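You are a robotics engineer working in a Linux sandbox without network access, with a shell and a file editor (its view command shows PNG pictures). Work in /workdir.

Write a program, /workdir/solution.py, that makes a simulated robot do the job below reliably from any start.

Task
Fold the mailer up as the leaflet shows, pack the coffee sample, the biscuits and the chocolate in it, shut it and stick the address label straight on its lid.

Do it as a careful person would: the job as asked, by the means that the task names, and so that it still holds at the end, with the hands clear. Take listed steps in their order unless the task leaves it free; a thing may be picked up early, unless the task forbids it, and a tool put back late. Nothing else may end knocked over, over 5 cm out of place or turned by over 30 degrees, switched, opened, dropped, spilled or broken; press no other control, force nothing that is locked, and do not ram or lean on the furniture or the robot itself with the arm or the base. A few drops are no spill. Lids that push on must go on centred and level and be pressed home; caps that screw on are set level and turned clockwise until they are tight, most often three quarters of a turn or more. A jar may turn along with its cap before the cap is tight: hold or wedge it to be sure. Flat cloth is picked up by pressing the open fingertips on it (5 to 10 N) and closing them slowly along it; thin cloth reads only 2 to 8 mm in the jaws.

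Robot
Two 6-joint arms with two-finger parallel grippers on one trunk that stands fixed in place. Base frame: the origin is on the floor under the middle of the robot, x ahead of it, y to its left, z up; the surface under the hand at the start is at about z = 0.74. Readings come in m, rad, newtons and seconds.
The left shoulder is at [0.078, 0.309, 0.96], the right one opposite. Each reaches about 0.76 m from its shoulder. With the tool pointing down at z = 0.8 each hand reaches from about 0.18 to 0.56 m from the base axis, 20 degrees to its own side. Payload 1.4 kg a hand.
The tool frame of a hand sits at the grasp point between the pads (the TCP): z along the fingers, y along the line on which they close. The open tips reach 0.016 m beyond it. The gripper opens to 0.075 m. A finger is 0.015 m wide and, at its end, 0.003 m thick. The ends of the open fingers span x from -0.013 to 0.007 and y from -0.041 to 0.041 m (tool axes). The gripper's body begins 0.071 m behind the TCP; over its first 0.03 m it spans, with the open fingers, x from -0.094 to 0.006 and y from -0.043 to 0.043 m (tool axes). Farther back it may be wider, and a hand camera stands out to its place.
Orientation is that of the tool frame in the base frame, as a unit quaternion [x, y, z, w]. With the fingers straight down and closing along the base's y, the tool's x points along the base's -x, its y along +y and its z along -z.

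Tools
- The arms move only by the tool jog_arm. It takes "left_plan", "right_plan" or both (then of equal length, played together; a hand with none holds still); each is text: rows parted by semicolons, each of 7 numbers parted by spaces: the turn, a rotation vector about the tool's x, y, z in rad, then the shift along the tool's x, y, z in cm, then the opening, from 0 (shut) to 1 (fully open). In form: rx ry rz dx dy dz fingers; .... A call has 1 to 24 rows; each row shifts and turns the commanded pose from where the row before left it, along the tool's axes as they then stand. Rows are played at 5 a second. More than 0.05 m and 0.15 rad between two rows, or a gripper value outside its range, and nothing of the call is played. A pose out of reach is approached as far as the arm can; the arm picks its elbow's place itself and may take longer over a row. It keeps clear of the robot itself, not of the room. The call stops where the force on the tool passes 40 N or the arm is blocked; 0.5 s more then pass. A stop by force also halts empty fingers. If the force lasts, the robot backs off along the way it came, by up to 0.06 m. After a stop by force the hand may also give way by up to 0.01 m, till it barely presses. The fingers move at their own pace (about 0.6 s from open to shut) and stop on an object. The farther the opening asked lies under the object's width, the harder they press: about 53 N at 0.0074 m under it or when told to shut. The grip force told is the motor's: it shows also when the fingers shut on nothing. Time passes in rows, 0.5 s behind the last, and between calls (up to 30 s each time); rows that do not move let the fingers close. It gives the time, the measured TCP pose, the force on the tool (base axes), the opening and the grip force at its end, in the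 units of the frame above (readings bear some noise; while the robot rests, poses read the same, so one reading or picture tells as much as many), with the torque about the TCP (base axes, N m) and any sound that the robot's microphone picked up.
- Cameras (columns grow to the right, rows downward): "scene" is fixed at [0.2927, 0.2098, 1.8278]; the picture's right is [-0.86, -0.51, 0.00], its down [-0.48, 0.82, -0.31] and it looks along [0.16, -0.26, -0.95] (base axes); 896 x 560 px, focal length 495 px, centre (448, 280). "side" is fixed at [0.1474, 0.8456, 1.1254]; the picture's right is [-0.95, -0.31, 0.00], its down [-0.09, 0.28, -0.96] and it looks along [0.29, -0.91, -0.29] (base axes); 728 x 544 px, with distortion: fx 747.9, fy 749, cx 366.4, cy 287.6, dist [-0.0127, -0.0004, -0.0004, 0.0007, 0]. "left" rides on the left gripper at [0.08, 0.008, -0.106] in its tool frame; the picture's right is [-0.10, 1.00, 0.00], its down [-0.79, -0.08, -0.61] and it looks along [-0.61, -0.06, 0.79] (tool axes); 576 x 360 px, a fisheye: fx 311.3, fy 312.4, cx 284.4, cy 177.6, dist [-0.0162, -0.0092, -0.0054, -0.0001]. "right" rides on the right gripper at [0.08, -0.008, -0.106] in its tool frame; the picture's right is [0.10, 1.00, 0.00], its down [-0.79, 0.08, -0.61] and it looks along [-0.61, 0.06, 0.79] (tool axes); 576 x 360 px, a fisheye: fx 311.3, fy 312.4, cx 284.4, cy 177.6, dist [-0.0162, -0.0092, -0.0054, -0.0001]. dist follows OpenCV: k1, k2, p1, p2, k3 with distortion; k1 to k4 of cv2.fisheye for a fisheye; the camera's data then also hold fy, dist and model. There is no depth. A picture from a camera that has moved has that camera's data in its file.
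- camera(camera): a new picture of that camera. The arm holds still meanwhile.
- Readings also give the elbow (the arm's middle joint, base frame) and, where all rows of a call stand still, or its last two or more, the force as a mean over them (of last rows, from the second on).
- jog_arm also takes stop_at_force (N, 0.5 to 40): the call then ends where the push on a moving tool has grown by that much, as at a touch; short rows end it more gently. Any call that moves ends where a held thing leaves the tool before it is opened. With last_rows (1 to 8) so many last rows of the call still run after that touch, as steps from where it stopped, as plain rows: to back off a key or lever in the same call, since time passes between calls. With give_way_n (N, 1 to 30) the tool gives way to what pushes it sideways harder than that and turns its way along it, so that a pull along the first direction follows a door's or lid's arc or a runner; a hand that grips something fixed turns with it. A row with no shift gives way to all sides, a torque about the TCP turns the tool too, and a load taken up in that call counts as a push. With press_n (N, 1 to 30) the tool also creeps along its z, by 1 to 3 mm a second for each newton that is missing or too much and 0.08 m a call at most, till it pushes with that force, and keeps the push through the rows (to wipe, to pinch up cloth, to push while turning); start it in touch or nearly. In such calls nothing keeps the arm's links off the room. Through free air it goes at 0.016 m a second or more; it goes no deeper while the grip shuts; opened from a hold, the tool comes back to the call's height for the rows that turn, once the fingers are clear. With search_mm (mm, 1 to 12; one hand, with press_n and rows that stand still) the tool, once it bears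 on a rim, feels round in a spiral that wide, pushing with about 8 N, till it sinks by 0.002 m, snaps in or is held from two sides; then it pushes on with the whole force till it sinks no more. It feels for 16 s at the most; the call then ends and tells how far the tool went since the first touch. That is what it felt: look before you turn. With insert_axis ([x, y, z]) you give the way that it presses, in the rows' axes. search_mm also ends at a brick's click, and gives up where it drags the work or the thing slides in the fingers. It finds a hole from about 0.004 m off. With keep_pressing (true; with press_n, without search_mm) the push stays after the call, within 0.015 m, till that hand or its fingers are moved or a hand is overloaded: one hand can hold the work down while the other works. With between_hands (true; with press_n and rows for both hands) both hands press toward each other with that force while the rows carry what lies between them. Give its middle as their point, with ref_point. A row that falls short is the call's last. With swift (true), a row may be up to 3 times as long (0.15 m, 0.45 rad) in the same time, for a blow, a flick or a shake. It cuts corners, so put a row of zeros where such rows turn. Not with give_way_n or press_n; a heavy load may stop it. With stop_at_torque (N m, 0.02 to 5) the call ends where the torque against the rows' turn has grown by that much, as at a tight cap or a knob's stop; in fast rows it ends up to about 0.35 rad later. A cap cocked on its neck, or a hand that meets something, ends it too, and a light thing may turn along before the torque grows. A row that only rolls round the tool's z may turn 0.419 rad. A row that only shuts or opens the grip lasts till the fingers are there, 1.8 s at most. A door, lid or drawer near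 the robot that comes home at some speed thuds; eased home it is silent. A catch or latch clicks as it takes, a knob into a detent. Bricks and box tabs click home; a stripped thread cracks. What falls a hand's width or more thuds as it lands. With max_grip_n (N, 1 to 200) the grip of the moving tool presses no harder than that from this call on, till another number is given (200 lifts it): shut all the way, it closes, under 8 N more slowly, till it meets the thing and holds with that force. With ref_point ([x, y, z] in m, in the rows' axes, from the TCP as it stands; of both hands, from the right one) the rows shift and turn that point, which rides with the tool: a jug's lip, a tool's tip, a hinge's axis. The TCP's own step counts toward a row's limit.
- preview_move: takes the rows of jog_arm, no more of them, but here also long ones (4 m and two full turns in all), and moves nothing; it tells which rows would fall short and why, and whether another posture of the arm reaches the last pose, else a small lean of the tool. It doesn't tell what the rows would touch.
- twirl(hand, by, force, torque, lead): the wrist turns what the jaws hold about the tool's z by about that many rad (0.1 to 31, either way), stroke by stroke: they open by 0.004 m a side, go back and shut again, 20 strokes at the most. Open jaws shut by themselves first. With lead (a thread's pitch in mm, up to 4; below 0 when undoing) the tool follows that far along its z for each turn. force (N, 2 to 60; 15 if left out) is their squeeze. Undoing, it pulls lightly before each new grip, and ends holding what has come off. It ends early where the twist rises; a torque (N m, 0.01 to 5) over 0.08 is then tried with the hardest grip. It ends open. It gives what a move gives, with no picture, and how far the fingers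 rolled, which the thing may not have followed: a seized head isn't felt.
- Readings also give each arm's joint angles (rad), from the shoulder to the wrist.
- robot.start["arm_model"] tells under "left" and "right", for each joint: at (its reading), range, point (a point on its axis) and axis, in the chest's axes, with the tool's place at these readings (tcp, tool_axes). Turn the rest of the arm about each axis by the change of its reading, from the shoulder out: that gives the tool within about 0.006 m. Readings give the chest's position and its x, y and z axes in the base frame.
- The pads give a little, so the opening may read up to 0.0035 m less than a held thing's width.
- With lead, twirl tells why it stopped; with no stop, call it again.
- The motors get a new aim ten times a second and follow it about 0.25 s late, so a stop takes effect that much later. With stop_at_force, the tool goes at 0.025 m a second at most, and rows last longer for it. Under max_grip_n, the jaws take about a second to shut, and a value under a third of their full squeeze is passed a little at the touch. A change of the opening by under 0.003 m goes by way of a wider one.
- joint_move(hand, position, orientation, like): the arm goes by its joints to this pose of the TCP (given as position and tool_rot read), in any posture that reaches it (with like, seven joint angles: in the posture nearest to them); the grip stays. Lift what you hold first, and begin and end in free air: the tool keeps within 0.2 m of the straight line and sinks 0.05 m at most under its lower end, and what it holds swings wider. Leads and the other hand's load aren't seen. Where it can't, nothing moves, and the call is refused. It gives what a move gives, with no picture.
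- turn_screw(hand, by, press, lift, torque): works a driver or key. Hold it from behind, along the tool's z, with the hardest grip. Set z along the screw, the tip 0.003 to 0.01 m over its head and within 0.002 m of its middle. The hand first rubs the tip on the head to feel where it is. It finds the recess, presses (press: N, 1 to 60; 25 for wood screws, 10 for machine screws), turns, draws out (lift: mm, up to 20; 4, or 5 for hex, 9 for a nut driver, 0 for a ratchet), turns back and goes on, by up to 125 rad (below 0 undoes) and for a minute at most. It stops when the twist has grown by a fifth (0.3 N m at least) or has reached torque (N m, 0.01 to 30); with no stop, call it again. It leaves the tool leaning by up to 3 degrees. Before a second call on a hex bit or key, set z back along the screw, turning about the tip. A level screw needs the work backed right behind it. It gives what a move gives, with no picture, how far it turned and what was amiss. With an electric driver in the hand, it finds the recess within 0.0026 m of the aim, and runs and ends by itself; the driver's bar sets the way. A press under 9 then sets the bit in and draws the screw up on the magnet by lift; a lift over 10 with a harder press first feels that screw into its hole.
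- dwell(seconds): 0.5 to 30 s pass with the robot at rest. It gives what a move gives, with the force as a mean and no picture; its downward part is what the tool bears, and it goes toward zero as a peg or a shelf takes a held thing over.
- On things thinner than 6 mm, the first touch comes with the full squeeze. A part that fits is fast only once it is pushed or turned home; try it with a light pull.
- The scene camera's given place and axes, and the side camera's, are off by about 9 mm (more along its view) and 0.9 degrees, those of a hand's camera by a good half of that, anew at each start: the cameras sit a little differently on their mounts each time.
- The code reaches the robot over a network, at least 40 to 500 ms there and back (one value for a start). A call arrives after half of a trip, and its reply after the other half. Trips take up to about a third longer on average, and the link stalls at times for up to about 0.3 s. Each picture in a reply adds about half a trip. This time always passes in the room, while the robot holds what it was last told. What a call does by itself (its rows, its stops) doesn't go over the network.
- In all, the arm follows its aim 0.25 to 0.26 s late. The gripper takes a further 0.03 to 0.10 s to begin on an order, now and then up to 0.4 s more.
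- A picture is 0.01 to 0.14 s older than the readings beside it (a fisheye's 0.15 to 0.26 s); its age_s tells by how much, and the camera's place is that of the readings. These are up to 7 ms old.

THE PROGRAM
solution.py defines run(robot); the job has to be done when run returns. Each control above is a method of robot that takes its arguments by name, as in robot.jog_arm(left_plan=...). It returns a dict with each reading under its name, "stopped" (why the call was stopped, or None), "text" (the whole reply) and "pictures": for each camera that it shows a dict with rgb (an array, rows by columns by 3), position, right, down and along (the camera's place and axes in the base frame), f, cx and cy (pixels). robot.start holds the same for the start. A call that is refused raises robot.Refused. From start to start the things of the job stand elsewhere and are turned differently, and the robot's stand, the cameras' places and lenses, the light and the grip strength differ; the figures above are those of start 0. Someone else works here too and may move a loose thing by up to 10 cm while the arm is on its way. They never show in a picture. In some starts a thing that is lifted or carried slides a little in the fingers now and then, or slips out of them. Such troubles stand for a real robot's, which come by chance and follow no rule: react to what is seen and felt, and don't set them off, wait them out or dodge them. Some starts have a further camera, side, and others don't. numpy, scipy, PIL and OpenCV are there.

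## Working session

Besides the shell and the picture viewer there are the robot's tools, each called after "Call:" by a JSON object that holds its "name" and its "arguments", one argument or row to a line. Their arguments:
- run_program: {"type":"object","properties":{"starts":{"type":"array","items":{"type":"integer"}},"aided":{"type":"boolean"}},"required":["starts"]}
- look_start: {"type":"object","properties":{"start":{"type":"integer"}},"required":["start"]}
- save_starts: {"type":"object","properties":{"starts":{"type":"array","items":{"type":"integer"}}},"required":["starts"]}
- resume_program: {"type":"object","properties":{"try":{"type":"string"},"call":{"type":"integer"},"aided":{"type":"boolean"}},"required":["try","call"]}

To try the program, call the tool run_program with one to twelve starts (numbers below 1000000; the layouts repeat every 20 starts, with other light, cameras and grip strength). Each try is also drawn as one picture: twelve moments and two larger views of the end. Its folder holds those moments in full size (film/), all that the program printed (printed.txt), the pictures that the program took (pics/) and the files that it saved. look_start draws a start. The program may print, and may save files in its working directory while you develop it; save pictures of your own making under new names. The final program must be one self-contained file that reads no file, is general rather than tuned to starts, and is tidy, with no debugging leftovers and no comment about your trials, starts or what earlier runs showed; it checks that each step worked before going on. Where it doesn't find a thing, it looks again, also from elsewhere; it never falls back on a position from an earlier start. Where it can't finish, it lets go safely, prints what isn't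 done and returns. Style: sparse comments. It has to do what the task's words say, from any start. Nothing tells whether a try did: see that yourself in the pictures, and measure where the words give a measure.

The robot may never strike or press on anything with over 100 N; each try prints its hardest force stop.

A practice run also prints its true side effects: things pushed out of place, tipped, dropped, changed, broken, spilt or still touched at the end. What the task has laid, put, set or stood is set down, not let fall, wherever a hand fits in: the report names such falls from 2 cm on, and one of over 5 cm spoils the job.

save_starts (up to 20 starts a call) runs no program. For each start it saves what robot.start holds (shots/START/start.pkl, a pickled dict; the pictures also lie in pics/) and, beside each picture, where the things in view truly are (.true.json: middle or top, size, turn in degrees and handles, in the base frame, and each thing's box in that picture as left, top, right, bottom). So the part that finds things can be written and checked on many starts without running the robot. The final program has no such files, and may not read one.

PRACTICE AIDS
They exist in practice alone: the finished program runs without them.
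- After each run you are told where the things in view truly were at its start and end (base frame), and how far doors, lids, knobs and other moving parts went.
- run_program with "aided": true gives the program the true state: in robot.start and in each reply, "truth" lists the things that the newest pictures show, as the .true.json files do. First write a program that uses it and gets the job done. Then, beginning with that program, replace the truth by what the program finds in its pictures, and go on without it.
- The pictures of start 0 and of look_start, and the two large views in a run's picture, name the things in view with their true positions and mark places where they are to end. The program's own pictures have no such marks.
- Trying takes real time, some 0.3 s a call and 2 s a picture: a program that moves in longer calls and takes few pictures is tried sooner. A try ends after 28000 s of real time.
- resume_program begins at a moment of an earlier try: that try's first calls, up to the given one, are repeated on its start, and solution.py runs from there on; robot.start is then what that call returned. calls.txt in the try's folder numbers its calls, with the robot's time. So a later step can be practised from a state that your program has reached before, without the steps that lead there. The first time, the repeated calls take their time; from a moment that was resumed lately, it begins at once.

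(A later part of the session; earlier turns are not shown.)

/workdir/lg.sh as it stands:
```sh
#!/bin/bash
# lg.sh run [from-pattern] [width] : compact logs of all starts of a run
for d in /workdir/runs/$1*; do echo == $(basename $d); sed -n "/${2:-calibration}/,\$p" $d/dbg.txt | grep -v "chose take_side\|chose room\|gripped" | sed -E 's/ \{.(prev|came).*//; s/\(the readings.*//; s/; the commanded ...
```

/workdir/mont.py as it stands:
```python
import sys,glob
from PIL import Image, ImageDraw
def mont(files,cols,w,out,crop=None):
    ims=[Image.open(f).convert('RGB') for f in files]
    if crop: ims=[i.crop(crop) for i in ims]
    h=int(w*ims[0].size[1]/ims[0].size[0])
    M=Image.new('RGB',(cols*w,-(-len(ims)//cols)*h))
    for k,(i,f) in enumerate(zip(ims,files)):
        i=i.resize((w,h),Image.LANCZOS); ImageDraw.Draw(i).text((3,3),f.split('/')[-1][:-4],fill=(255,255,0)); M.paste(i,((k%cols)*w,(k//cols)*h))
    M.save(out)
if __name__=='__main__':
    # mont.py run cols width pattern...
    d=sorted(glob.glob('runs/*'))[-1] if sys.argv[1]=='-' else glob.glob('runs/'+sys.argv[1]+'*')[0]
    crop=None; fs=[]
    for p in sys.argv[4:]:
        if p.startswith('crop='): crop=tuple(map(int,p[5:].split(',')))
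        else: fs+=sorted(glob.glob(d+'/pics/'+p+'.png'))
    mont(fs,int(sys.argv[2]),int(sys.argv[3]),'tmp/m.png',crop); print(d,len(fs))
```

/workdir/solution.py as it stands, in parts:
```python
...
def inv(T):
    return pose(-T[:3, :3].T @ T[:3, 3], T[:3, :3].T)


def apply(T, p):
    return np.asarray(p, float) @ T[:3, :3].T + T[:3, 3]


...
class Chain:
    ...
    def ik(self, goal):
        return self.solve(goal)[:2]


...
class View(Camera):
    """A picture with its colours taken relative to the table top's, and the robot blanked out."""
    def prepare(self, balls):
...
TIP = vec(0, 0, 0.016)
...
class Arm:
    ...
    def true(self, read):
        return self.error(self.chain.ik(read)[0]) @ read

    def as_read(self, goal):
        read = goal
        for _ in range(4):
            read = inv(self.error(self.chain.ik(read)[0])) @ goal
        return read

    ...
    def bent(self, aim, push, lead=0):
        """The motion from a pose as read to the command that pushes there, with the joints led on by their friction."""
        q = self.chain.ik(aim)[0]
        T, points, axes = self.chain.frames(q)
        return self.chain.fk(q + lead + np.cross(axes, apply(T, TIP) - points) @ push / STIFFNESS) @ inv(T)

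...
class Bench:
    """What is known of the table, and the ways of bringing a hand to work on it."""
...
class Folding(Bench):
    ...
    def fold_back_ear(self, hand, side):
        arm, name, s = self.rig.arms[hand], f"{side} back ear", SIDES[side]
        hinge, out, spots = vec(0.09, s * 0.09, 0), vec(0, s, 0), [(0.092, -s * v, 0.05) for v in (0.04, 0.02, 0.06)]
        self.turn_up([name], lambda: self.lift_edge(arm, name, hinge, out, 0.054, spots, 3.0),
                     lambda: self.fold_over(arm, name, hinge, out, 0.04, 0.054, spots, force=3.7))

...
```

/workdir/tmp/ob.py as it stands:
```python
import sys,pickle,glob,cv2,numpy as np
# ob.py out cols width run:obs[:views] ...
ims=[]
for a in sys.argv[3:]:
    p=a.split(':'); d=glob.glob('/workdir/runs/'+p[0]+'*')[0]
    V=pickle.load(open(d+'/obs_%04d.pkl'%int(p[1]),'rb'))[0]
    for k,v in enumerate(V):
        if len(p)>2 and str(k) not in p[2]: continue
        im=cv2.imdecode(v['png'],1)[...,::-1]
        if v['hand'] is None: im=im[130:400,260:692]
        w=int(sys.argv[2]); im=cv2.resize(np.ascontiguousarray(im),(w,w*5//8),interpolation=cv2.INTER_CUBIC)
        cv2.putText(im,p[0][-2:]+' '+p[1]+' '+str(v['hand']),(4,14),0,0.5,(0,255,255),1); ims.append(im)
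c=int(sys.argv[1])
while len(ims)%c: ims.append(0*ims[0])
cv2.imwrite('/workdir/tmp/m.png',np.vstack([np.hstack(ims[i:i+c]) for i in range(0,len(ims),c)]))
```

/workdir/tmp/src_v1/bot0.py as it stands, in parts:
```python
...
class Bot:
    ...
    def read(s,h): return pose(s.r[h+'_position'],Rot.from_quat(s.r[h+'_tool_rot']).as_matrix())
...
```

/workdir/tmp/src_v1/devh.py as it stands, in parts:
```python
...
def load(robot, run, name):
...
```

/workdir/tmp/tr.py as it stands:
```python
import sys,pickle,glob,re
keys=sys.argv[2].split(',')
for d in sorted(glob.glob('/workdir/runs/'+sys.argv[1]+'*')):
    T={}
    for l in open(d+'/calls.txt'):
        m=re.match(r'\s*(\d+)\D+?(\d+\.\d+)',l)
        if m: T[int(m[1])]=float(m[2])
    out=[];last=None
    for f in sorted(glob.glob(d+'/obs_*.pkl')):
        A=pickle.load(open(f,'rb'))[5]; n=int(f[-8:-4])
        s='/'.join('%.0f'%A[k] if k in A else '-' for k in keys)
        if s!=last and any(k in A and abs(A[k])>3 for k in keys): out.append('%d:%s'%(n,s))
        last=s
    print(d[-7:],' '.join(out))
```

```bash
cd /workdir; ls runs/080_start24/film runs/080_start26/film; ./lg.sh 080_start26 "CHECKPOINT fold_front" 170 | tail -22; python3 tmp/tr.py 080 "back,left back ear,right back ear"
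```

```text
runs/080_start24/film:
00_0s.png
01_80s.png
02_151s.png
03_272s.png
04_410s.png
05_502s.png
06_575s.png
07_701s.png
08_830s.png
09_936s.png
10_996s.png
11_1032s.png

runs/080_start26/film:
00_0s.png
01_74s.png
02_138s.png
03_265s.png
04_397s.png
05_464s.png
06_589s.png
07_684s.png
08_808s.png
09_865s.png
10_918s.png
11_988s.png
[632] seat 0 l tip [10. 96.8 17.3] miss [-4. 5.6 6.3] w 8.5 f [-7. 3. 31.]
[643] see (0.380 -0.028 -3) err [5. 0.9] -1.7 284/389 Louter=49/51 Ltop=47/39 Linner=62/69
[647] see (0.380 -0.028 -3) err [5.2 1.] -1.7 280/387 back=90 Louter=50/51 Ltop=46/39 Linner=63/69
[661] seat 0 l tip [15.7 92.3 26.8] miss [1.7 1.1 15.9] w 8.4 f [-5. 2. 24.]
[669] seat 0 l tip [11.4 92.3 16.] miss [-2.6 1.1 5.] w 9.5 f [-0. 1. 22.]
[677] force {'l': array([-8., 3., 31.])} move
[677] seat 0 l tip [9.1 96.2 19.3] miss [-4.9 5. 8.4] w 8.9 f [-8. 3. 31.]
[688] see (0.385 -0.027 -5) err [6.6 1.] -1.5 283/408 Louter=49/52 Ltop=45/32 Linner=62/72 Rbear=97/87
[692] see (0.385 -0.027 -5) err [6.5 1.] -1.4 277/408 back=91 Louter=49/52 Ltop=44/32 Linner=63/72 Rbear=97/87
[706] seat 0 l tip [19.3 89.6 18.3] miss [5.3 -1.6 7.4] w 9.2 f [-1. 0. 18.]
[714] seat 0 l tip [14.3 92. 16.] miss [0.3 0.8 5.1] w 9.7 f [-2. 0. 23.]
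[722] force {'l': array([-7., 4., 30.])} move
[722] seat 0 l tip [9.2 95. 17.1] miss [-4.8 3.8 6.1] w 8.7 f [-7. 4. 30.]
[733] see (0.388 -0.026 -7) err [6.3 1.3] -1.2 278/410 Louter=49/52 Ltop=45/33 Linner=63/73 Rbear=97/86 Rfear=89/84
[737] see (0.388 -0.027 -7) err [6.1 1.] -1.2 276/410 back=90 Louter=49/52 Ltop=45/33 Linner=63/73 Rbear=97/86 Rfear=89/84
[752] seat 0 l tip [19.8 89.3 24.1] miss [5.8 -1.9 13.2] w 8.7 f [-3. 2. 20.]
[760] seat 0 l tip [12.1 92. 21.3] miss [-1.9 0.8 10.3] w 8.7 f [-7. 1. 26.]
[768] seat 0 l tip [8.2 94.5 11.2] miss [-5.9 3.3 0.2] w 9.0 f [-1. -1. 26.]
[779] see (0.389 -0.027 -7) err [6.2 0.7] -1.6 267/399 Louter=49/52 Ltop=45/32 Linner=64/74 Rbear=97/85 Rfear=89/83
[783] see (0.389 -0.027 -7) err [6. 0.7] -1.6 258/385 back=90 Louter=49/52 Ltop=44/32 Linner=64/74 Rbear=97/85 Rfear=89/83
[794] CRASH TimeoutError('stage too long') ['fold_up:2168', 'attempt:2155', 'fold_side:1656', 'until:1294', 'act:1654', 'roll_side:1728', 'set_width:804', 'play:742', 'ca
[794] END real=2068 pics=129
start21 78:0/28/0 107:0/97/0 144:-0/90/0 172:0/90/23 190:-0/90/23 200:0/90/97 220:-0/90/97 229:51/90/97 264:40/90/90 324:39/90/90 355:40/90/90 406:40/96/90
start22 
start24 80:0/32/0 98:0/96/0 140:-0/89/0 183:0/89/26 207:-0/89/26 217:0/89/96 235:-0/89/96 242:50/89/90 283:40/90/91 323:38/88/91 352:40/88/91 401:40/88/96 446:35/88/99 466:36/88/96 486:88/88/90 510:88/-/90 553:-/90/90 644:-/89/89 688:-/89/90
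start26 93:0/8/0 114:0/43/0 136:-0/43/0 146:0/96/0 160:-0/96/0 185:-0/90/0 216:0/90/27 239:-0/90/27 249:0/90/95 269:-0/90/95 279:50/90/90 318:40/90/90 374:38/90/90 406:39/90/90 528:92/90/89 557:91/-/90 600:-/89/90 643:-/89/89 688:-/89/87 733:-/89/86 779:-/89/85
start29 79:0/44/0 123:0/56/0 155:0/57/0 170:0/56/0 215:0/56/0 255:0/57/0
start31 93:0/28/0 122:0/95/0 150:-0/90/0 183:0/90/20 205:-0/90/20 215:0/90/95 237:-0/90/95 244:50/90/90 277:41/90/90 302:40/90/90 321:38/90/89 354:40/90/89 478:89/90/89 507:89/-/88 547:-/91/87 579:89/-/86 613:-/90/87 640:84/90/- 658:84/90/87 684:84/90/- 724:-/90/90 749:84/90/- 795:-/-/90
start37 73:0/24/0 105:0/97/0 146:-0/90/0 193:0/90/20 226:0/90/96 248:-0/90/96 258:50/90/90 293:40/90/90 342:38/90/90 370:39/90/89 421:39/96/89 508:90/96/89 537:90/-/89 571:-/90/90 588:-/-/90 599:83/90/- 618:83/90/90 646:84/90/- 670:-/90/90 682:-/-/90 695:84/90/- 794:-/-/90 834:84/-/90 858:84/-/- 865:-/-/90 931:84/90/- 952:84/-/- 959:-/-/90 971:84/-/90 1011:84/90/- 1022:84/90/90 1038:84/90/- 1058:-/-/90 1081:84/90/- 1122:84/90/90 1149:84/-/90
start38 
```

View /workdir/runs/080_start26/film.png

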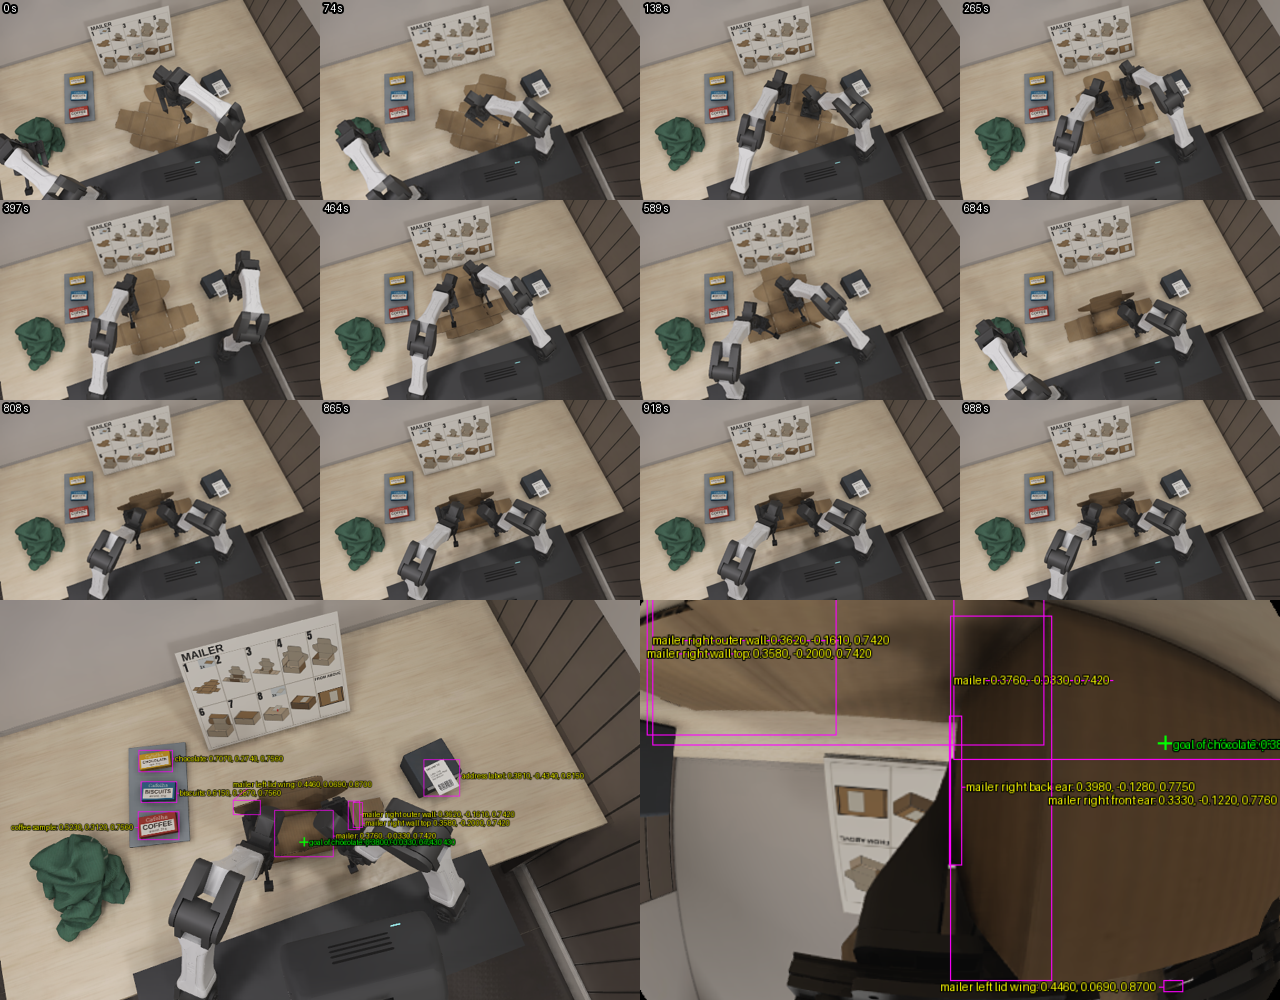

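```bash
cd /workdir; ./lg.sh 080_start29 calib 170 | head -30; python3 tmp/ob.py 3 520 080_start29:79 080_start29:123; sed -n 79,124p runs/080_start29/calls.txt | tr '\n' ';' | cut -c1-1200
```

```text
== 080_start29
[43] calibration [6, 6] 0.89
[44] CHECKPOINT cal t=94 real=168 pics=14
[48] chose fold_back_ear 0 left left lack 0.0
[79] see (0.286 -0.110 26) err [1. 0.4] -0.1 322/418 Lbear=44/44
[117] over l tip [93. 39.1 3.8] miss [3. -11.9 -5.8] w 0.2 f [0. 0. 0.]
[123] see (0.286 -0.111 26) err [1. -0.2] 0.0 386/451 Lbear=56/56
[132] over l tip [93.9 39.9 2.8] miss [3.9 -11.1 -6.7] w 0.2 f [-3. 2. 2.]
[138] see (0.286 -0.111 26) err [1. -0.3] 0.0 389/451 Lbear=56/56
[149] over l tip [91.7 39.8 3.1] miss [1.7 -11.2 -6.5] w 0.2 f [-4. 3. 1.]
[155] see (0.286 -0.111 26) err [0.9 -0.3] 0.0 391/453 Lbear=57/57
[164] over l tip [93.2 40. 2.1] miss [3.2 -11. -7.4] w 0.2 f [-4. 4. 1.]
[170] see (0.286 -0.111 26) err [0.8 -0.3] -0.0 388/454 Lbear=56/56
[176] over l tip [91.3 39.7 2.3] miss [1.3 -11.3 -7.2] w 0.2 f [-5. 5. 2.]
[182] see (0.286 -0.111 26) err [0.9 -0.3] -0.0 389/447 Lbear=56/56
[182] STAGE FAILED the left back ear flap does not stand (it did not take)
[193] see (0.285 -0.111 26) err [-0.2 -0.3] -0.2 847/878 back=-1 lid=1 front=1/-0 Louter=-0 Ltop=-0 Linner=-0/-0 Router=1/0 Rtop=-0/-0 Rinner=-0/-0 tuck=2 Lfear=-16 Lbear
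[193] chose fold_back_ear 0 left left lack 0.0
[219] over l tip [91.4 39.5 2.] miss [1.8 -11.4 -7.5] w 0.2 f [-4. 4. 2.]
[225] see (0.286 -0.111 26) err [0.6 -0.1] -0.1 379/447 Lbear=57/56
[233] over l tip [91.8 39.4 2.3] miss [1.8 -11.6 -7.2] w 0.2 f [-2. 3. 2.]
[239] see (0.286 -0.111 26) err [0.6 -0.1] -0.1 388/460 Lbear=56/56
[249] over l tip [91.4 39.3 2.5] miss [1.4 -11.7 -7.] w 0.2 f [-3. 4. 1.]
[255] see (0.286 -0.111 26) err [0.6 -0.1] -0.1 385/456 Lbear=57/57
[257] CRASH TimeoutError('stage too long') ['fold_up:2164', 'attempt:2161', 'fold_back_ear:1472', 'turn_up:1486', 'until:1294', 'act:1484', '<lambda>:1473', 'fold_over:16
[257] END real=868 pics=57
79 150.4 s camera;80 156.0 s preview_move;81 157.9 s jog_arm;82 158.4 s preview_move;83 159.7 s jog_arm;84 160.5 s preview_move;85 164.0 s jog_arm;86 164.4 s preview_move;87 165.6 s jog_arm;88 166.0 s preview_move;89 167.1 s jog_arm;90 168.3 s jog_arm;91 169.4 s jog_arm;92 170.0 s preview_move;93 172.9 s jog_arm;94 173.3 s preview_move;95 174.4 s jog_arm;96 174.8 s preview_move;97 176.0 s jog_arm;98 176.4 s preview_move;99 177.5 s jog_arm;100 177.9 s preview_move;101 179.1 s jog_arm;102 179.5 s camera;103 180.3 s camera;104 181.1 s camera;105 185.4 s preview_move;106 186.6 s jog_arm;107 187.1 s preview_move;108 188.2 s jog_arm;109 189.3 s jog_arm;110 190.4 s jog_arm;111 191.6 s jog_arm;112 192.0 s preview_move;113 193.2 s jog_arm;114 193.6 s preview_move;115 196.8 s jog_arm;116 197.3 s preview_move;117 201.5 s jog_arm;118 202.9 s dwell;119 203.3 s preview_move;120 205.7 s jog_arm;121 206.1 s camera;122 206.9 s camera;123 207.6 s camera;124 212.3 s preview_move;
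```

View /workdir/tmp/m.png

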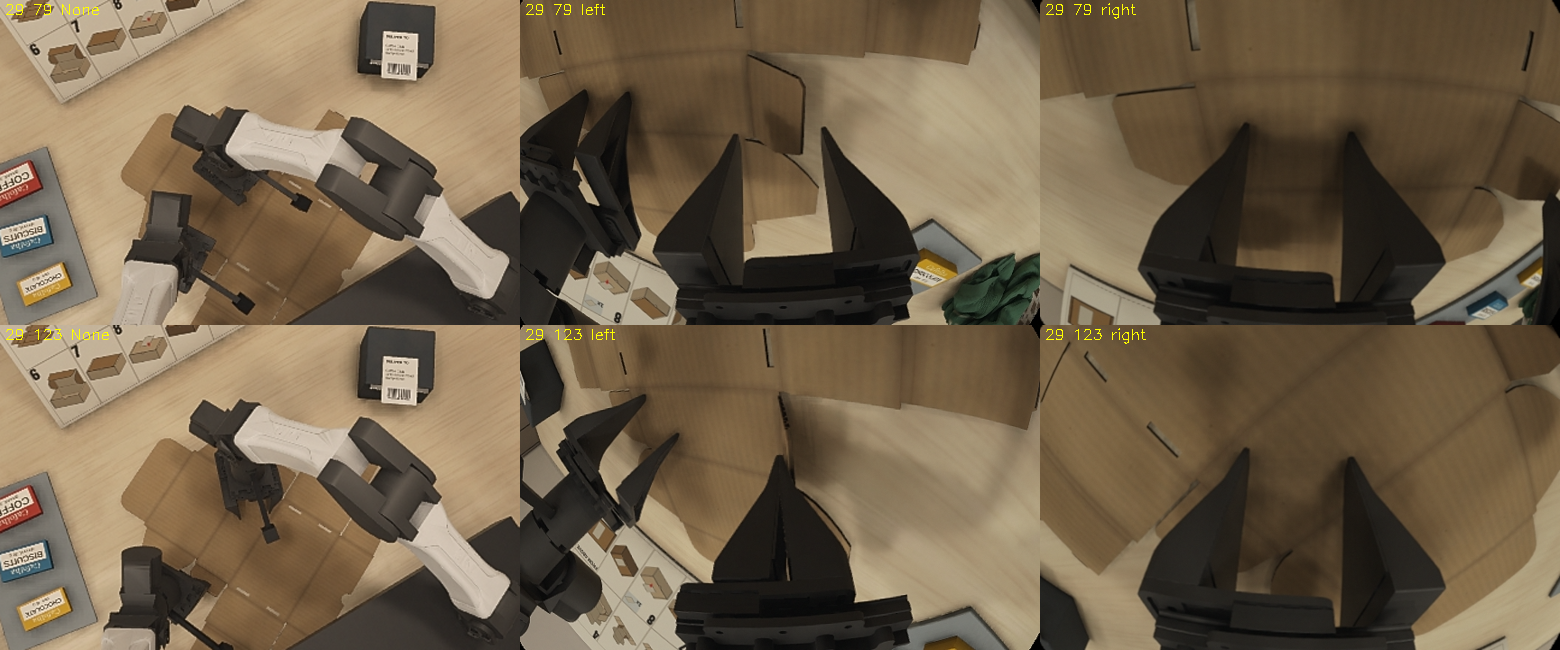

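```bash
cd /workdir; grep -h "over " runs/080_start{21,24,26,31,37}/dbg.txt | cut -c1-110; cat src/space.py | sed -n 60,192p; cat fake.py
```

```text
[101]    over l tip [93.6 42.7  9.5] miss [ 3.5 -8.4  0. ] w 0.0 f [-0.  3.  6.]
[194]    over r tip [ 85.4 -41.1   8. ] miss [-4.9  9.7 -1.5] w 0.0 f [ 1. -2.  7.]
[381]    over l tip [-13.3  49.7  23.9] miss [-6.  -0.7 12.6] w 0.0 f [-8.  4. 28.]
[92]    over l tip [81.9 44.1  5.3] miss [-8.1 -6.8 -4.2] w 0.1 f [-11.   9.   6.]
[211]    over r tip [ 87.7 -43.2   9.6] miss [-1.9  7.5  0.1] w 0.0 f [-0. -2.  7.]
[375]    over r tip [-16.7 -50.4  24.1] miss [-9.9 -0.4 12.8] w 0.0 f [-6. -3. 29.]
[140]    over l tip [83.9 37.2  9.7] miss [ -6.4 -13.7   0.1] w 0.2 f [0. 1. 7.]
[243]    over r tip [ 89.7 -41.   10.1] miss [-0.3 10.1  0.6] w 0.0 f [-7. -6.  6.]
[434]    over l tip [-13.1  41.   27.8] miss [-5.9 -8.7 16.4] w 0.3 f [-7.  2. 25.]
[116]    over l tip [92.5 42.4  9.2] miss [ 2.1 -9.1 -0.4] w 0.1 f [-6.  4.  6.]
[209]    over r tip [ 89.1 -45.6   7.6] miss [-1.   5.2 -1.9] w 0.0 f [-6. -5.  5.]
[377]    over l tip [-10.3  43.8  26. ] miss [-3.3 -5.8 14.7] w 0.0 f [-7.  2. 26.]
[99]    over l tip [88.9 42.7  9.8] miss [-1.  -8.   0.3] w 0.0 f [1. 4. 6.]
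[220]    over r tip [ 88.7 -43.7   8.3] miss [-1.3  7.4 -1.2] w 0.2 f [-5. -4.  6.]
[396]    over l tip [-11.2  37.2  26.9] miss [ -4.3 -12.4  15.5] w 0.0 f [-10.   4.  26.]
    d = (planes[..., :3].reshape(-1, 3) @ flat.T).reshape(len(blocks), 9, -1) + planes[..., 3:]
    side, up = d[:, :8].max(1), np.abs(d[:, 8]) - half[:, None]
    gaps = np.hypot(np.maximum(side, 0), np.maximum(up, 0)) + np.minimum(np.maximum(side, up), 0)
    return gaps.reshape(len(blocks), *points.shape[:-1])


class Clearance:
    """Tells by how much poses of one arm lack room, with the other arm at the given steps."""

    def __init__(self, arm, other, steps):
        self.arm = arm
        read, true, radii = [np.full((1, 3), 9.0)], [np.full((1, 3), 9.0)], [[0]]
        for step in steps:
            T = other.as_read(step.pose)
            _, _, centres, r = arm_balls(other, T, other.width if step.width is None else step.width)
            read.append(commanded(centres, other.bent(T, step.push))), true.append(apply(step.pose @ inv(T), centres)), radii.append(r)
        self.others, self.other_radii = (np.concatenate(read), np.concatenate(true)), np.concatenate(radii)

    def lack(self, reads, error, width, blocks, tip=None, bent=np.eye(4)):
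        """Shortfall in m for each kind of obstacle; things may come close near the touching point, tip."""
        q, room, centres, radii = arm_balls(self.arm, reads, width)
        true = np.einsum("...ij,...kj->...ki", error[..., :3, :3], centres) + error[..., None, :3, 3]
        centres = commanded(centres, bent)
        need = np.array([b[3] for b in blocks])[:, None] + 0 * radii
        if tip is not None:
            hand = hand_balls(width, self.arm.side)
            close = np.r_[0.1 * np.linalg.norm(hand[:, :3] - tip, axis=1) - 0.004, [-0.005] * len(self.arm.load)]
            need[:, :len(close)] = np.minimum(need[:, :len(close)], close)
        rows = [*(need[:, None] + radii - block_gaps(blocks, true)).max(-1)]
        rows.append((BEAM_BLOCK[3] + radii - np.minimum(*block_gaps([BEAM_BLOCK], np.array([centres, true]))[0])).max(-1))
        near = 0 * rows[0] - 1
        for mine, theirs in zip((centres, true), self.others):
            d = cdist(mine.reshape(-1, 3), theirs) - self.other_radii
            near = np.maximum(near, (0.01 + radii - d.min(1).reshape(len(reads), -1)).max(-1))
        return np.array(rows + [near, (0.07 - room) / 5]), q


@dataclass
class Touch:
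    """Where a point of the hand is to be, with the hand's preferred turn and how far that may give (degrees)."""
    at: np.ndarray
    turn: np.ndarray
    blocks: list
    tip: np.ndarray
    width: float
    give: tuple
    push: tuple = (0, 0, 0)
    speed: float = None
    angles: dict = None


def fit_path(clearance, touches, supple=15.0):
    """Steps through the touches with the turns of the hand that have room and change least; and what room lacks."""
    arm = clearance.arm
    spans = np.max([t.give for t in touches], 0)
    grid = np.stack(np.meshgrid(*[np.linspace(-1, 1, 9 if s > 20 else 5) if s else [0] for s in spans]), -1).reshape(-1, 3)
    total, trail, last = 0, [], None
    for t in touches:
        tilt = grid * t.give
        R = Rot.from_euler("z", tilt[:, 2:], True).as_matrix() @ t.turn @ Rot.from_euler("xy", tilt[:, :2], True).as_matrix()
        poses = pose(t.at - R @ t.tip, R)
        nominal = at_tip(t.at, t.turn, t.tip)
        error = arm.error(arm.chain.ik(nominal)[0])
        lack, q = clearance.lack(inv(error) @ poses, error, t.width, t.blocks, t.tip, arm.bent(inv(error) @ nominal, t.push))
        cost = (grid ** 2).sum(1) + (np.maximum(lack, 0) / 0.001).sum(0) + ((np.maximum(lack, 0) / 0.002) ** 2).sum(0)
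        cost += ((np.clip(lack + 0.012, 0, 0.012) / 0.012) ** 2).sum(0)
        back = None
        if last is not None:
            change = total[:, None] + cdist(last[0], tilt, "sqeuclidean") / supple ** 2 + 100 * (cdist(last[1], q, "chebyshev") > 1.6)
            back, total = change.argmin(0), change.min(0)
        total, last = total + cost, (tilt, q)
        trail.append((t, poses, lack, back, tilt))
    k, steps, worst = total.argmin(), [], (0, "")
    for t, poses, lack, back, tilt in trail[::-1]:
        steps.insert(0, Step(poses[k], t.push, t.width, t.speed))
        names = [b[0] for b in t.blocks] + ["beam", "other arm", "reach"]
        worst = max(worst, (lack[:, k].max(), names[lack[:, k].argmax()]))
        trace(t, tilt[k], lack[:, k], names)
        k = None if back is None else back[k]
    return steps, worst


def find_way(clearance, goal, width, blocks):
    """True poses along a free way of the arm to a goal, or None."""
    arm, rng = clearance.arm, np.random.default_rng(0)
    ends = np.array([arm.aim, arm.as_read(goal)])
    qs = arm.chain.ik(ends)[0]
    errors = np.array([arm.error(q) for q in qs])

    def lacking(q):
        reads = arm.chain.fk(q)
        far = cdist(q, qs)
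        share = far[:, 0] / (far.sum(1) + 1e-9)
        error = errors[0] + share[:, None, None] * (errors[1] - errors[0])
        return np.max([clearance.lack(reads, error, w, blocks)[0] for w in {width, arm.grip * OPEN}], 0), far

    allowed = np.maximum(lacking(qs)[0], 0) + 0.001

    def free(q):
        lack, far = lacking(q)
        return (lack <= (allowed[:, None] * np.clip(2 - far / 0.15, 0, 1)).max(-1)).all(0)

    def advance(a, b):
        """The farthest point that is reached on the line from a to b."""
        line = np.linspace(a, b, 2 + int(np.abs((b - a) * REACH).sum() / 0.012))
        for k in range(0, len(line), 16):
            ok = free(line[k:k + 16])
            if not ok.all():
                return line[max(0, k + ok.argmin() - 2)]
        return b

    trees, route = ([[qs[0]]], [[qs[1]]]), list(qs) if np.allclose(advance(*qs), qs[1]) else None
    for k in range(0 if route else 500):
        size, T = rng.random() * min(0.5 + k / 40, 1.3), blend(*ends, rng.choice([k % 2, k % 2, 0.25, 0.5, 0.75]))
        T = pose(T[:3, 3] + size * rng.normal((-0.02, arm.side * 0.03, 0.1), 0.07), Rot.from_rotvec(size * rng.normal(0, 0.2, 3)).as_matrix() @ T[:3, :3])
        q, halves = np.clip(arm.chain.ik(T)[0], arm.chain.lo + 0.1, arm.chain.hi - 0.1), [None, None]
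        for side in (k % 2, 1 - k % 2):
            branch = min(trees[side], key=lambda b: np.linalg.norm((b[-1] - q) * REACH) + 0.01 * len(b))
            q = advance(branch[-1], q)
            halves[side] = branch + [q]
            if not np.allclose(q, branch[-1]):
                trees[side].append(halves[side])
        if np.allclose(halves[0][-1], halves[1][-1]):
            nodes, route = halves[0] + halves[1][-2::-1], [qs[0]]
            while len(nodes) > 1:
                far = next(j for j in range(len(nodes) - 1, 0, -1) if j == 1 or np.allclose(advance(nodes[0], nodes[j]), nodes[j]))
                nodes = nodes[far:]
                route.append(nodes[0])
            break
    if route is None:
        return None
    legs = [np.linspace(a, b, 2 + int(max(np.abs(b - a).max() / 0.14, np.linalg.norm((b - a) * REACH) / 0.04)))[1:] for a, b in zip(route, route[1:])]
    return [arm.true(T) for T in arm.chain.fk(np.concatenate(legs))[:-1]] + [goal]
# kinematic stand-in for the robot, to check plans offline:  python3 fake.py [starts | r]
import sys, pickle, os, json, glob, time, traceback, numpy as np, types
os.environ['OMP_NUM_THREADS']='1'
from scipy.spatial.transform import Rotation as Rot
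os.chdir('/workdir/tmp')
sol = types.ModuleType('sol'); sys.modules['sol'] = sol
exec(compile(open(os.environ.get('SOL', '/workdir/solution.py')).read(), 'solution.py', 'exec'), sol.__dict__)
class Fake:
    Refused = RuntimeError
    def __init__(s, start):
        s.start = pickle.load(open(f'/workdir/shots/{start}/start.pkl', 'rb')); s.t = 0; s.calls = 0; s.pics = 0; s.truth = {}
        for f in glob.glob(f'/workdir/shots/{start}/pics/*.true.json'):
            j = json.load(open(f))
            for t in (j if isinstance(j, list) else j.get('things', j)): s.truth[t['name']] = t
    def reply(s):
        r = dict(stopped=None, text='click click'); s.calls += 1
        for h in sol.HANDS:
            T = s.rig.arms[h].aim
            r.update({h + '_position': T[:3, 3], h + '_tool_rot': Rot.from_matrix(T[:3, :3]).as_quat(), h + '_grip_width': s.rig.arms[h].grip * .075, h + '_force': np.zeros(3)})
        for a in s.rig.arms.values():
            if len(a.load): r[a.name + '_grip_width'] = 0.056
        return r
    def jog_arm(s, **kw):
        for h in sol.HANDS:
            if h + '_plan' in kw:
                rows = np.array([r.split() for r in kw[h + '_plan'].split(';')], float)
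                if np.linalg.norm(rows[:, :3], axis=1).max() > .15 or np.linalg.norm(rows[:, 3:6], axis=1).max() > 5: print('ROW TOO LONG')
        s.t += len(rows) / 5 + .6
        return s.reply()
    def preview_move(s, **kw): return dict(text='every row is in reach')
    def dwell(s, seconds): s.t += seconds; return s.reply()
sol.FAKE = True
sol.note = lambda *a: print(*[("%.2f" % x if isinstance(x, float) else x) for x in a], flush=True)
def look(self, arm=None): fake.pics += 1
def grip(self, arm, *a): self.set_width(arm, 0)
def see_pack(self, view, name, **kw):
    if name in self.known: self.packs[name] = self.known[name]
    return True
def see_label(self, view, **kw):
    self.label = self.known['label']; self.things["feeder"] = sol.cuboid("feeder", self.label @ sol.pose((0.041, 0, -0.0375)), sol.FEEDER, 0.012); return True
def seek_pack(self, name): pass
def stow_again(self, name):
    if self.lies_well(name): self.stowed.append(name)
    else: self.perform(sol.Packing.stow, [(name, hand, drawn) for drawn in (False, True) for hand in sol.HANDS])
sol.Rig.look, sol.Rig.grip = look, grip
sol.Bench.see_label, sol.Packing.seek_pack = see_label, seek_pack
sol.Bench.see_pack = lambda *a, **k: True
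sol.Job.see_held_label = lambda self, guess: guess
sol.Job.check_label = lambda self: None
_survey = sol.Bench.survey
sol.Bench.survey = lambda self, views: _survey(self, [v for v in views if v])
_resume = sol.resume
def resume(robot, run, name):
    job = _resume(robot, run, name); fake.rig = job.rig; job.known = {'label': job.label}; return job
sol.resume = resume
def begin(robot):
    rig = fake.rig = sol.Rig(robot); T = fake.truth
    rig.move({a: sol.Step(sol.parked(a), width=.075) for a in rig.arms.values()})
    job = sol.Job(rig, sol.on_table(*T['mailer']['centre'][:2], T['mailer']['yaw'] + 90))
    v = sol.View(fake.start['pictures']['scene']); v.hand = None; v.prepare(np.zeros((0, 4)))
    job.packs = {n: sol.pose(T[n]['centre'], sol.rz(T[n]['yaw'])) for n in sol.PACKS}
    off = sol.pose((job.packs['chocolate'][:3, 3] - sol.find_pack(v, 'chocolate', .748)[:3, 3]) * (1, 1, 0)); v.T = off @ v.T
    job.known = {'label': sol.pose(T['address label']['centre'], sol.rz(T['address label']['yaw'] + 90))}
    job.survey([v])
    return job
sol.begin = begin
for n in sys.argv[1:] or [17]:
    fake = Fake(int(n)); t0 = time.time(); print('=== start', n)
    try: sol.main(fake)
    except sol.Failed as e: print('FAILED', e, [f.name for f in traceback.extract_tb(sys.exc_info()[2]) if f.name not in ('g','perform','choose')][2:])
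    print('robot time %.0f s, %d calls, %d pics, cpu %.0f s' % (fake.t, fake.calls, fake.pics, time.time() - t0))
```

```bash
cd /workdir; cat > tmp/ld.py <<'E'
import sys, pickle, os, types, glob, numpy as np
os.environ['OMP_NUM_THREADS']='1'; os.chdir('/workdir/tmp')
sol = types.ModuleType('sol'); sys.modules['sol'] = sol
exec(compile(open(os.environ.get('SOL', '/workdir/solution.py')).read(), 'solution.py', 'exec'), sol.__dict__)
sol.note = lambda *a: print(*[("%.2f" % x if isinstance(x, float) else x) for x in a], flush=True)
globals().update({k: v for k, v in sol.__dict__.items() if not k.startswith('__')})
def ck(run, name):
    job = pickle.load(open(glob.glob(f'/workdir/runs/{run}*')[0] + f'/ck_{name}.pkl', 'rb'))[1]
    return job
def obs(run, n):
    V, frame, guess, parts, F, A, truth, off = pickle.load(open(glob.glob(f'/workdir/runs/{run}*')[0] + '/obs_%04d.pkl' % n, 'rb'))
    views = []
    for d in V:
        v = sol.View.__new__(sol.View); v.__dict__.update(d); v.rgb = cv2.imdecode(d['png'], 1); v.prepare(d['balls']); views.append(v)
    return views, frame, guess, parts, F, A, truth
def steps_of(job, arm, steps):
    F = inv(job.frame)
    for s in steps:
        T = F @ s.pose; r = arm.as_read(s.pose); C = F @ arm.true(arm.bent(r, np.array(s.push, float)) @ r)
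        print('tip', apply(T, TIP) * 1e3, 'cmd', apply(C, TIP) * 1e3, 'z', T[:3, 2] * 100, 'y', T[:3, 1] * 100, 'q', np.degrees(arm.chain.ik(r)[0]).round())
E
cat > tmp/a.py <<'E'
from ld import *
job = ck('080_start29','cal'); job.angles['left back ear']=44.
_w = sol.Bench.work
def w(self, arm, *a):
    s = _w(self, arm, *a); steps_of(self, arm, s); return s
sol.Bench.work = w
job.fold_back_ear('left','left')
E
cd tmp; python3 a.py; sed -n 1,58p ../src/space.py
```

```text
tip [ 90. 152.   6.] cmd [ 90. 152.   6.] z [-25.5 -60.5 -75.4] y [ 10.   75.9 -64.3] q [ 18.  36. 131.  -2.  52.  38.]
tip [ 90. 136.   5.] cmd [ 90. 136.   5.] z [-25.5 -60.5 -75.4] y [ 10.   75.9 -64.3] q [ 20.  37. 129.  -2.  53.  40.]
tip [ 90.  121.6  24.9] cmd [ 96.  102.2  43.1] z [ -7.9 -60.3 -79.4] y [ 10.4  78.7 -60.8] q [ 26.  29. 135.  -8.  64.  49.]
tip [ 90.  121.1  25.5] cmd [ 96.1 101.5  43.6] z [ -7.9 -59.9 -79.7] y [ 10.4  79.  -60.5] q [ 26.  28. 134.  -7.  65.  50.]
tip [ 90.  110.5  34.6] cmd [96.6 87.6 53.5] z [  0.  -52.4 -85.2] y [  0.   85.2 -52.4] q [ 30.  25. 132.  -1.  73.  59.]
tip [90.  97.5 39.5] cmd [95.9 74.6 55.1] z [  0.  -43.8 -89.9] y [  0.   89.9 -43.8] q [ 33.  27. 123.  11.  77.  60.]
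tip [90.  80.1 39. ] cmd [94.5 60.9 47.3] z [  0.  -32.6 -94.6] y [  0.   94.6 -32.6] q [ 36.  32. 112.  23.  81.  62.]
tip [90.  67.4 33.2] cmd [94.5 44.2 42.3] z [  0.  -23.2 -97.3] y [  0.   97.3 -23.2] q [ 38.  37. 102.  32.  84.  63.]
tip [90.  57.4 23.5] cmd [93.9 38.5 25.8] z [  0.  -20.8 -97.8] y [  0.   97.8 -20.8] q [39. 41. 98. 34. 85. 64.]
tip [90.  52.4 14.2] cmd [93.2 41.1  6.9] z [  0.  -20.8 -97.8] y [  0.   97.8 -20.8] q [39. 43. 97. 33. 85. 64.]
tip [90.  50.9  9.5] cmd [93.2 39.6  2.3] z [  0.  -20.8 -97.8] y [  0.   97.8 -20.8] q [39. 44. 96. 33. 85. 64.]
tip [90.  57.4 23.5] cmd [90.  57.4 23.5] z [  0.  -20.8 -97.8] y [  0.   97.8 -20.8] q [39. 41. 98. 34. 85. 64.]
tip [90.  73.5 36.6] cmd [90.  73.5 36.6] z [  0.  -27.9 -96. ] y [  0.   96.  -27.9] q [ 37.  35. 107.  28.  83.  62.]
tip [90. 94. 40.] cmd [90. 94. 40.] z [  0.  -41.6 -90.9] y [  0.   90.9 -41.6] q [ 33.  28. 121.  13.  78.  60.]
tip [ 90.  107.4  36.2] cmd [ 90.  107.4  36.2] z [  0.  -50.3 -86.4] y [  0.   86.4 -50.3] q [ 31.  26. 130.   2.  74.  59.]


LIMB_RADII = vec(50, 42, 40, 38, 36, 43, 41, 42, 33, 42, 42) / 1000
REACH = vec(0.45, 0.45, 0.35, 0.27, 0.2, 0.1)
FINGER = np.array([(5, 14, 1.8), (-3, 14, 1.8), (4.5, 6, 2.7), (-9, 6, 2.5), (3.5, -3, 3.6), (-16, -2, 3), (-6, -4, 3.4),
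                   (2.5, -12, 4.6), (-23, -10, 3.6), (-10, -15, 4.6), (1.5, -22, 5.8), (-31, -18, 4.2), (-15, -27, 6),
                   (0, -34, 7.2), (-39, -27, 5), (-25, -40, 7.5), (-1.5, -47, 8.7), (-48, -35, 5.5), (-58, -43, 6),
                   (-3, -61, 10), (-23, -60, 10), (-44, -57, 10), (-70, -52, 7), (-85, -60, 9)]) / 1000
BODY = np.array([(x, y, -84, 13) for x in (-14, -44, -74) for y in (-31, 0, 31)]
                + [(-44, 0, -110, 30), (-44, 0, -138, 30), (-80, 0, -105, 14), (0, 0, -123, 7), (16, 0, -123, 7),
                   (32, 0, -123, 7), (48, 0, -123, 7), (64, 0, -123, 7), (87, 0, -116, 19)]) / 1000


def hand_balls(width, side):
    """The hand as balls (x, y, z, radius) in its tool frame; those nearest the fingertips come first."""
    fingers = [(x, s * (width / 2 + r), z, r) for x, z, r in FINGER for s in (1, -1)]
    body = BODY.copy()
    body[-1, 1] = side * 0.008
    return np.r_[fingers, body]


def arm_balls(arm, tools, width):
    """Joint angles, their margin, and the balls of hand and arm, for tool poses as they are read."""
    q, margin, limb = arm.chain.solve(tools)
    hand = np.r_[hand_balls(width, arm.side), arm.load]
    centres = np.einsum("...ij,kj->...ki", tools[..., :3, :3], hand[:, :3]) + tools[..., None, :3, 3]
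    return q, margin, np.concatenate([centres, limb], -2), np.r_[hand[:, 3], LIMB_RADII]


def commanded(centres, bent):
    """The balls of an arm as the robot's own guard sees them while the hand pushes."""
    hand = centres[..., :-len(LIMB_RADII), :]
    return np.concatenate([apply(bent, hand), centres[..., -len(LIMB_RADII):, :]], -2)


def block(name, frame, outline, half, margin):
    """A convex prism about the plane z = 0 of a frame: its side planes, its middle plane, half its height."""
    edge = np.roll(outline, -1, 0) - outline
    out = np.c_[edge[:, 1], -edge[:, 0]] / np.linalg.norm(edge, axis=1, keepdims=True)
    sides = np.c_[out, 0 * out[:, 0], -dot(out, outline)][np.argsort(-dot(edge, edge))]
    planes = np.r_[np.resize(sides, (8, 4)), [(0, 0, 1, 0)]] @ inv(frame)
    return name, planes, half, margin


def cuboid(name, frame, size, margin):
    return block(name, frame, rectangle(*size[:2]), size[2] / 2, margin)


def card_blocks(frame, angles, margin=0.005):
    return [block(name, frame @ T, PANELS[name][3], HALF, margin) for name, T in zip(NAMES, fold(angles))]


TABLE_BLOCK = cuboid("table", pose((0.5, 0, TABLE - 0.1)), (2, 3, 0.2), 0.008)
BEAM_BLOCK = cuboid("beam", pose((0, 0, 0.66)), (0.32, 3, 0.4), 0.012)


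def block_gaps(blocks, points):
    planes, half = np.array([b[1] for b in blocks], np.float32), np.array([b[2] for b in blocks], np.float32)
```

```bash
cd /workdir; cat runs/080_start38/dbg.txt | cut -c1-150; ls runs/080_start38/pics/*.png | xargs -n1 basename | tr '\n' ' '; cat runs/080_start38/pics/007_left.json | tr -d ' \n' | cut -c1-700; python3 mont.py 080_start38 4 400 '00[3-9]_*' '0[1-4]?_*' '05[0-2]_*'
```

```text
[43] calibration [6, 6] 2.62
[85] calibration [6, 6] 2.39
[127] calibration [6, 6] 2.35
[127] CRASH Failed('the flat mailer could not be found and measured') ['begin:2286', 'calibrate:1146']
[127] END real=421 pics=39
000_left.png 000_right.png 000_scene.png 000_side.png 003_scene.png 007_left.png 010_left.png 014_left.png 018_left.png 022_left.png 025_left.png 032_right.png 036_right.png 040_right.png 044_right.png 048_right.png 051_right.png 056_scene.png 060_left.png 063_left.png 067_left.png 071_left.png 075_left.png 078_left.png 085_right.png 088_right.png 092_right.png 096_right.png 100_right.png 103_right.png 108_scene.png 111_left.png 115_left.png 118_left.png 122_left.png 125_left.png 129_left.png 134_right.png 138_right.png 142_right.png 145_right.png 149_right.png 152_right.png {"position":[0.319,0.0325,0.9972],"right":[0.7937,0.6077,0.0293],"down":[0.3439,-0.488,0.8023],"along":[0.5018,-0.6266,-0.5962],"f":311.3,"cx":284.4,"cy":177.6,"fy":312.4,"dist":[-0.0162,-0.0092,-0.0054,-0.0001],"model":"fisheye","age_s":0.245}
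runs/080_start38 13
```

View /workdir/tmp/m.png

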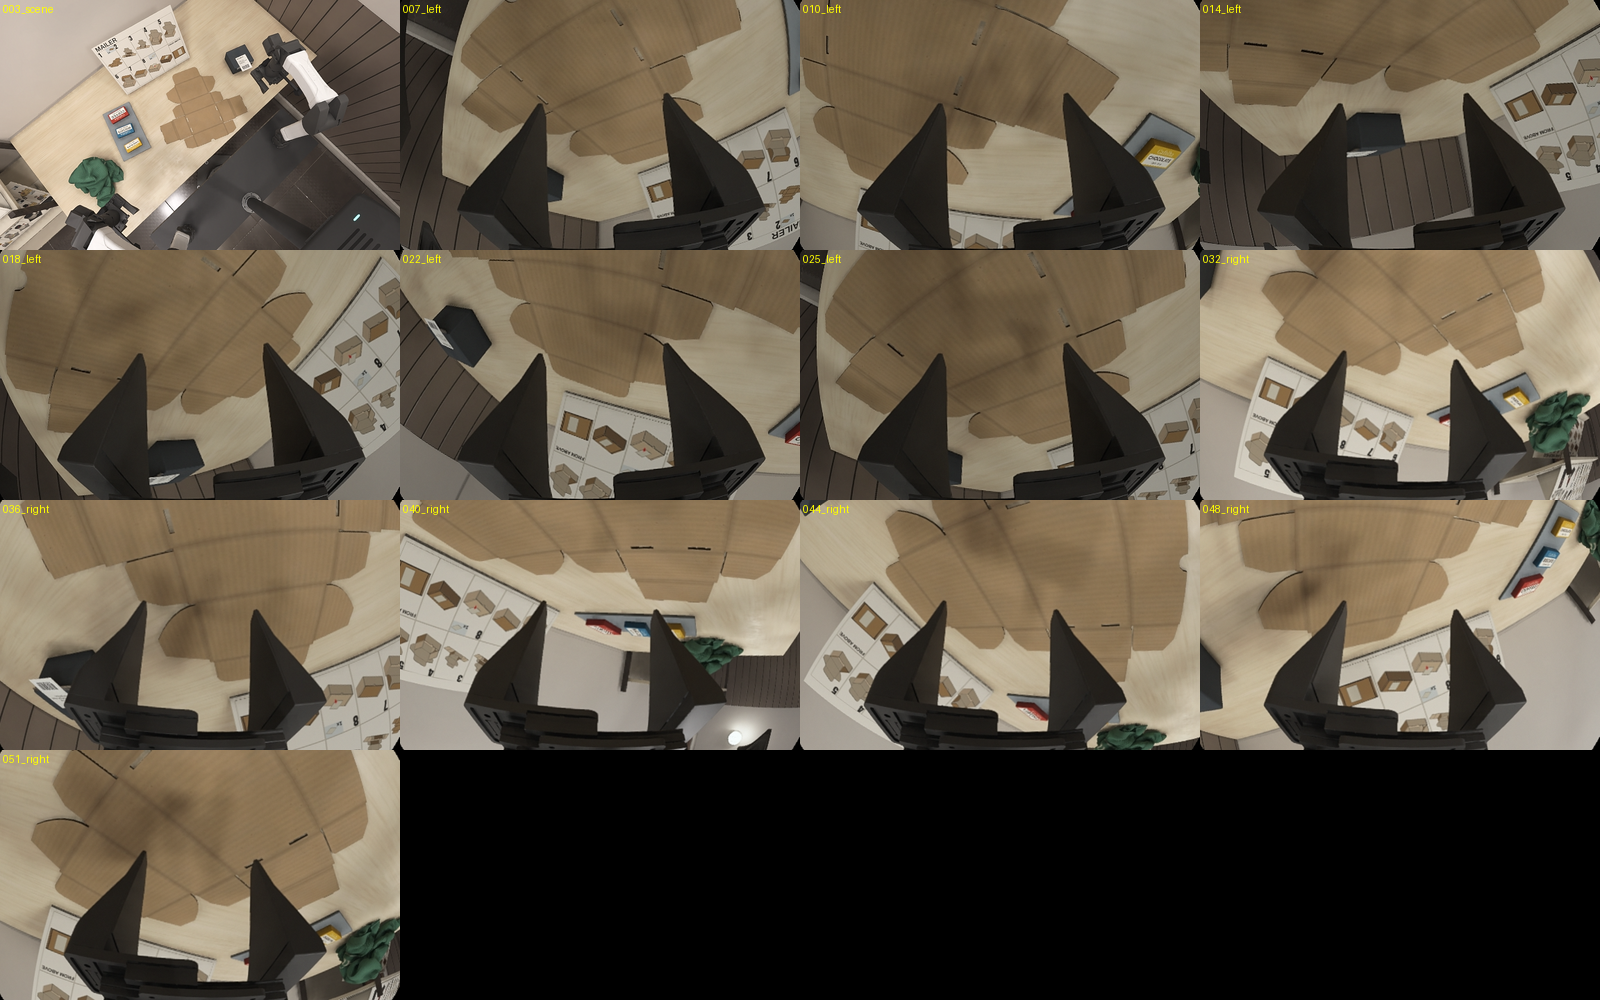

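Call:
{"name": "save_starts", "arguments": {
  "starts": [38,22,31]
}}

```text
shots/38: start.pkl, pics/000_scene.true.json, pics/000_right.true.json, pics/000_left.true.json, pics/000_side.true.json
shots/22: start.pkl, pics/000_scene.true.json, pics/000_right.true.json, pics/000_left.true.json, pics/000_side.true.json
shots/31: start.pkl, pics/000_scene.true.json, pics/000_right.true.json, pics/000_left.true.json, pics/000_side.true.json
```

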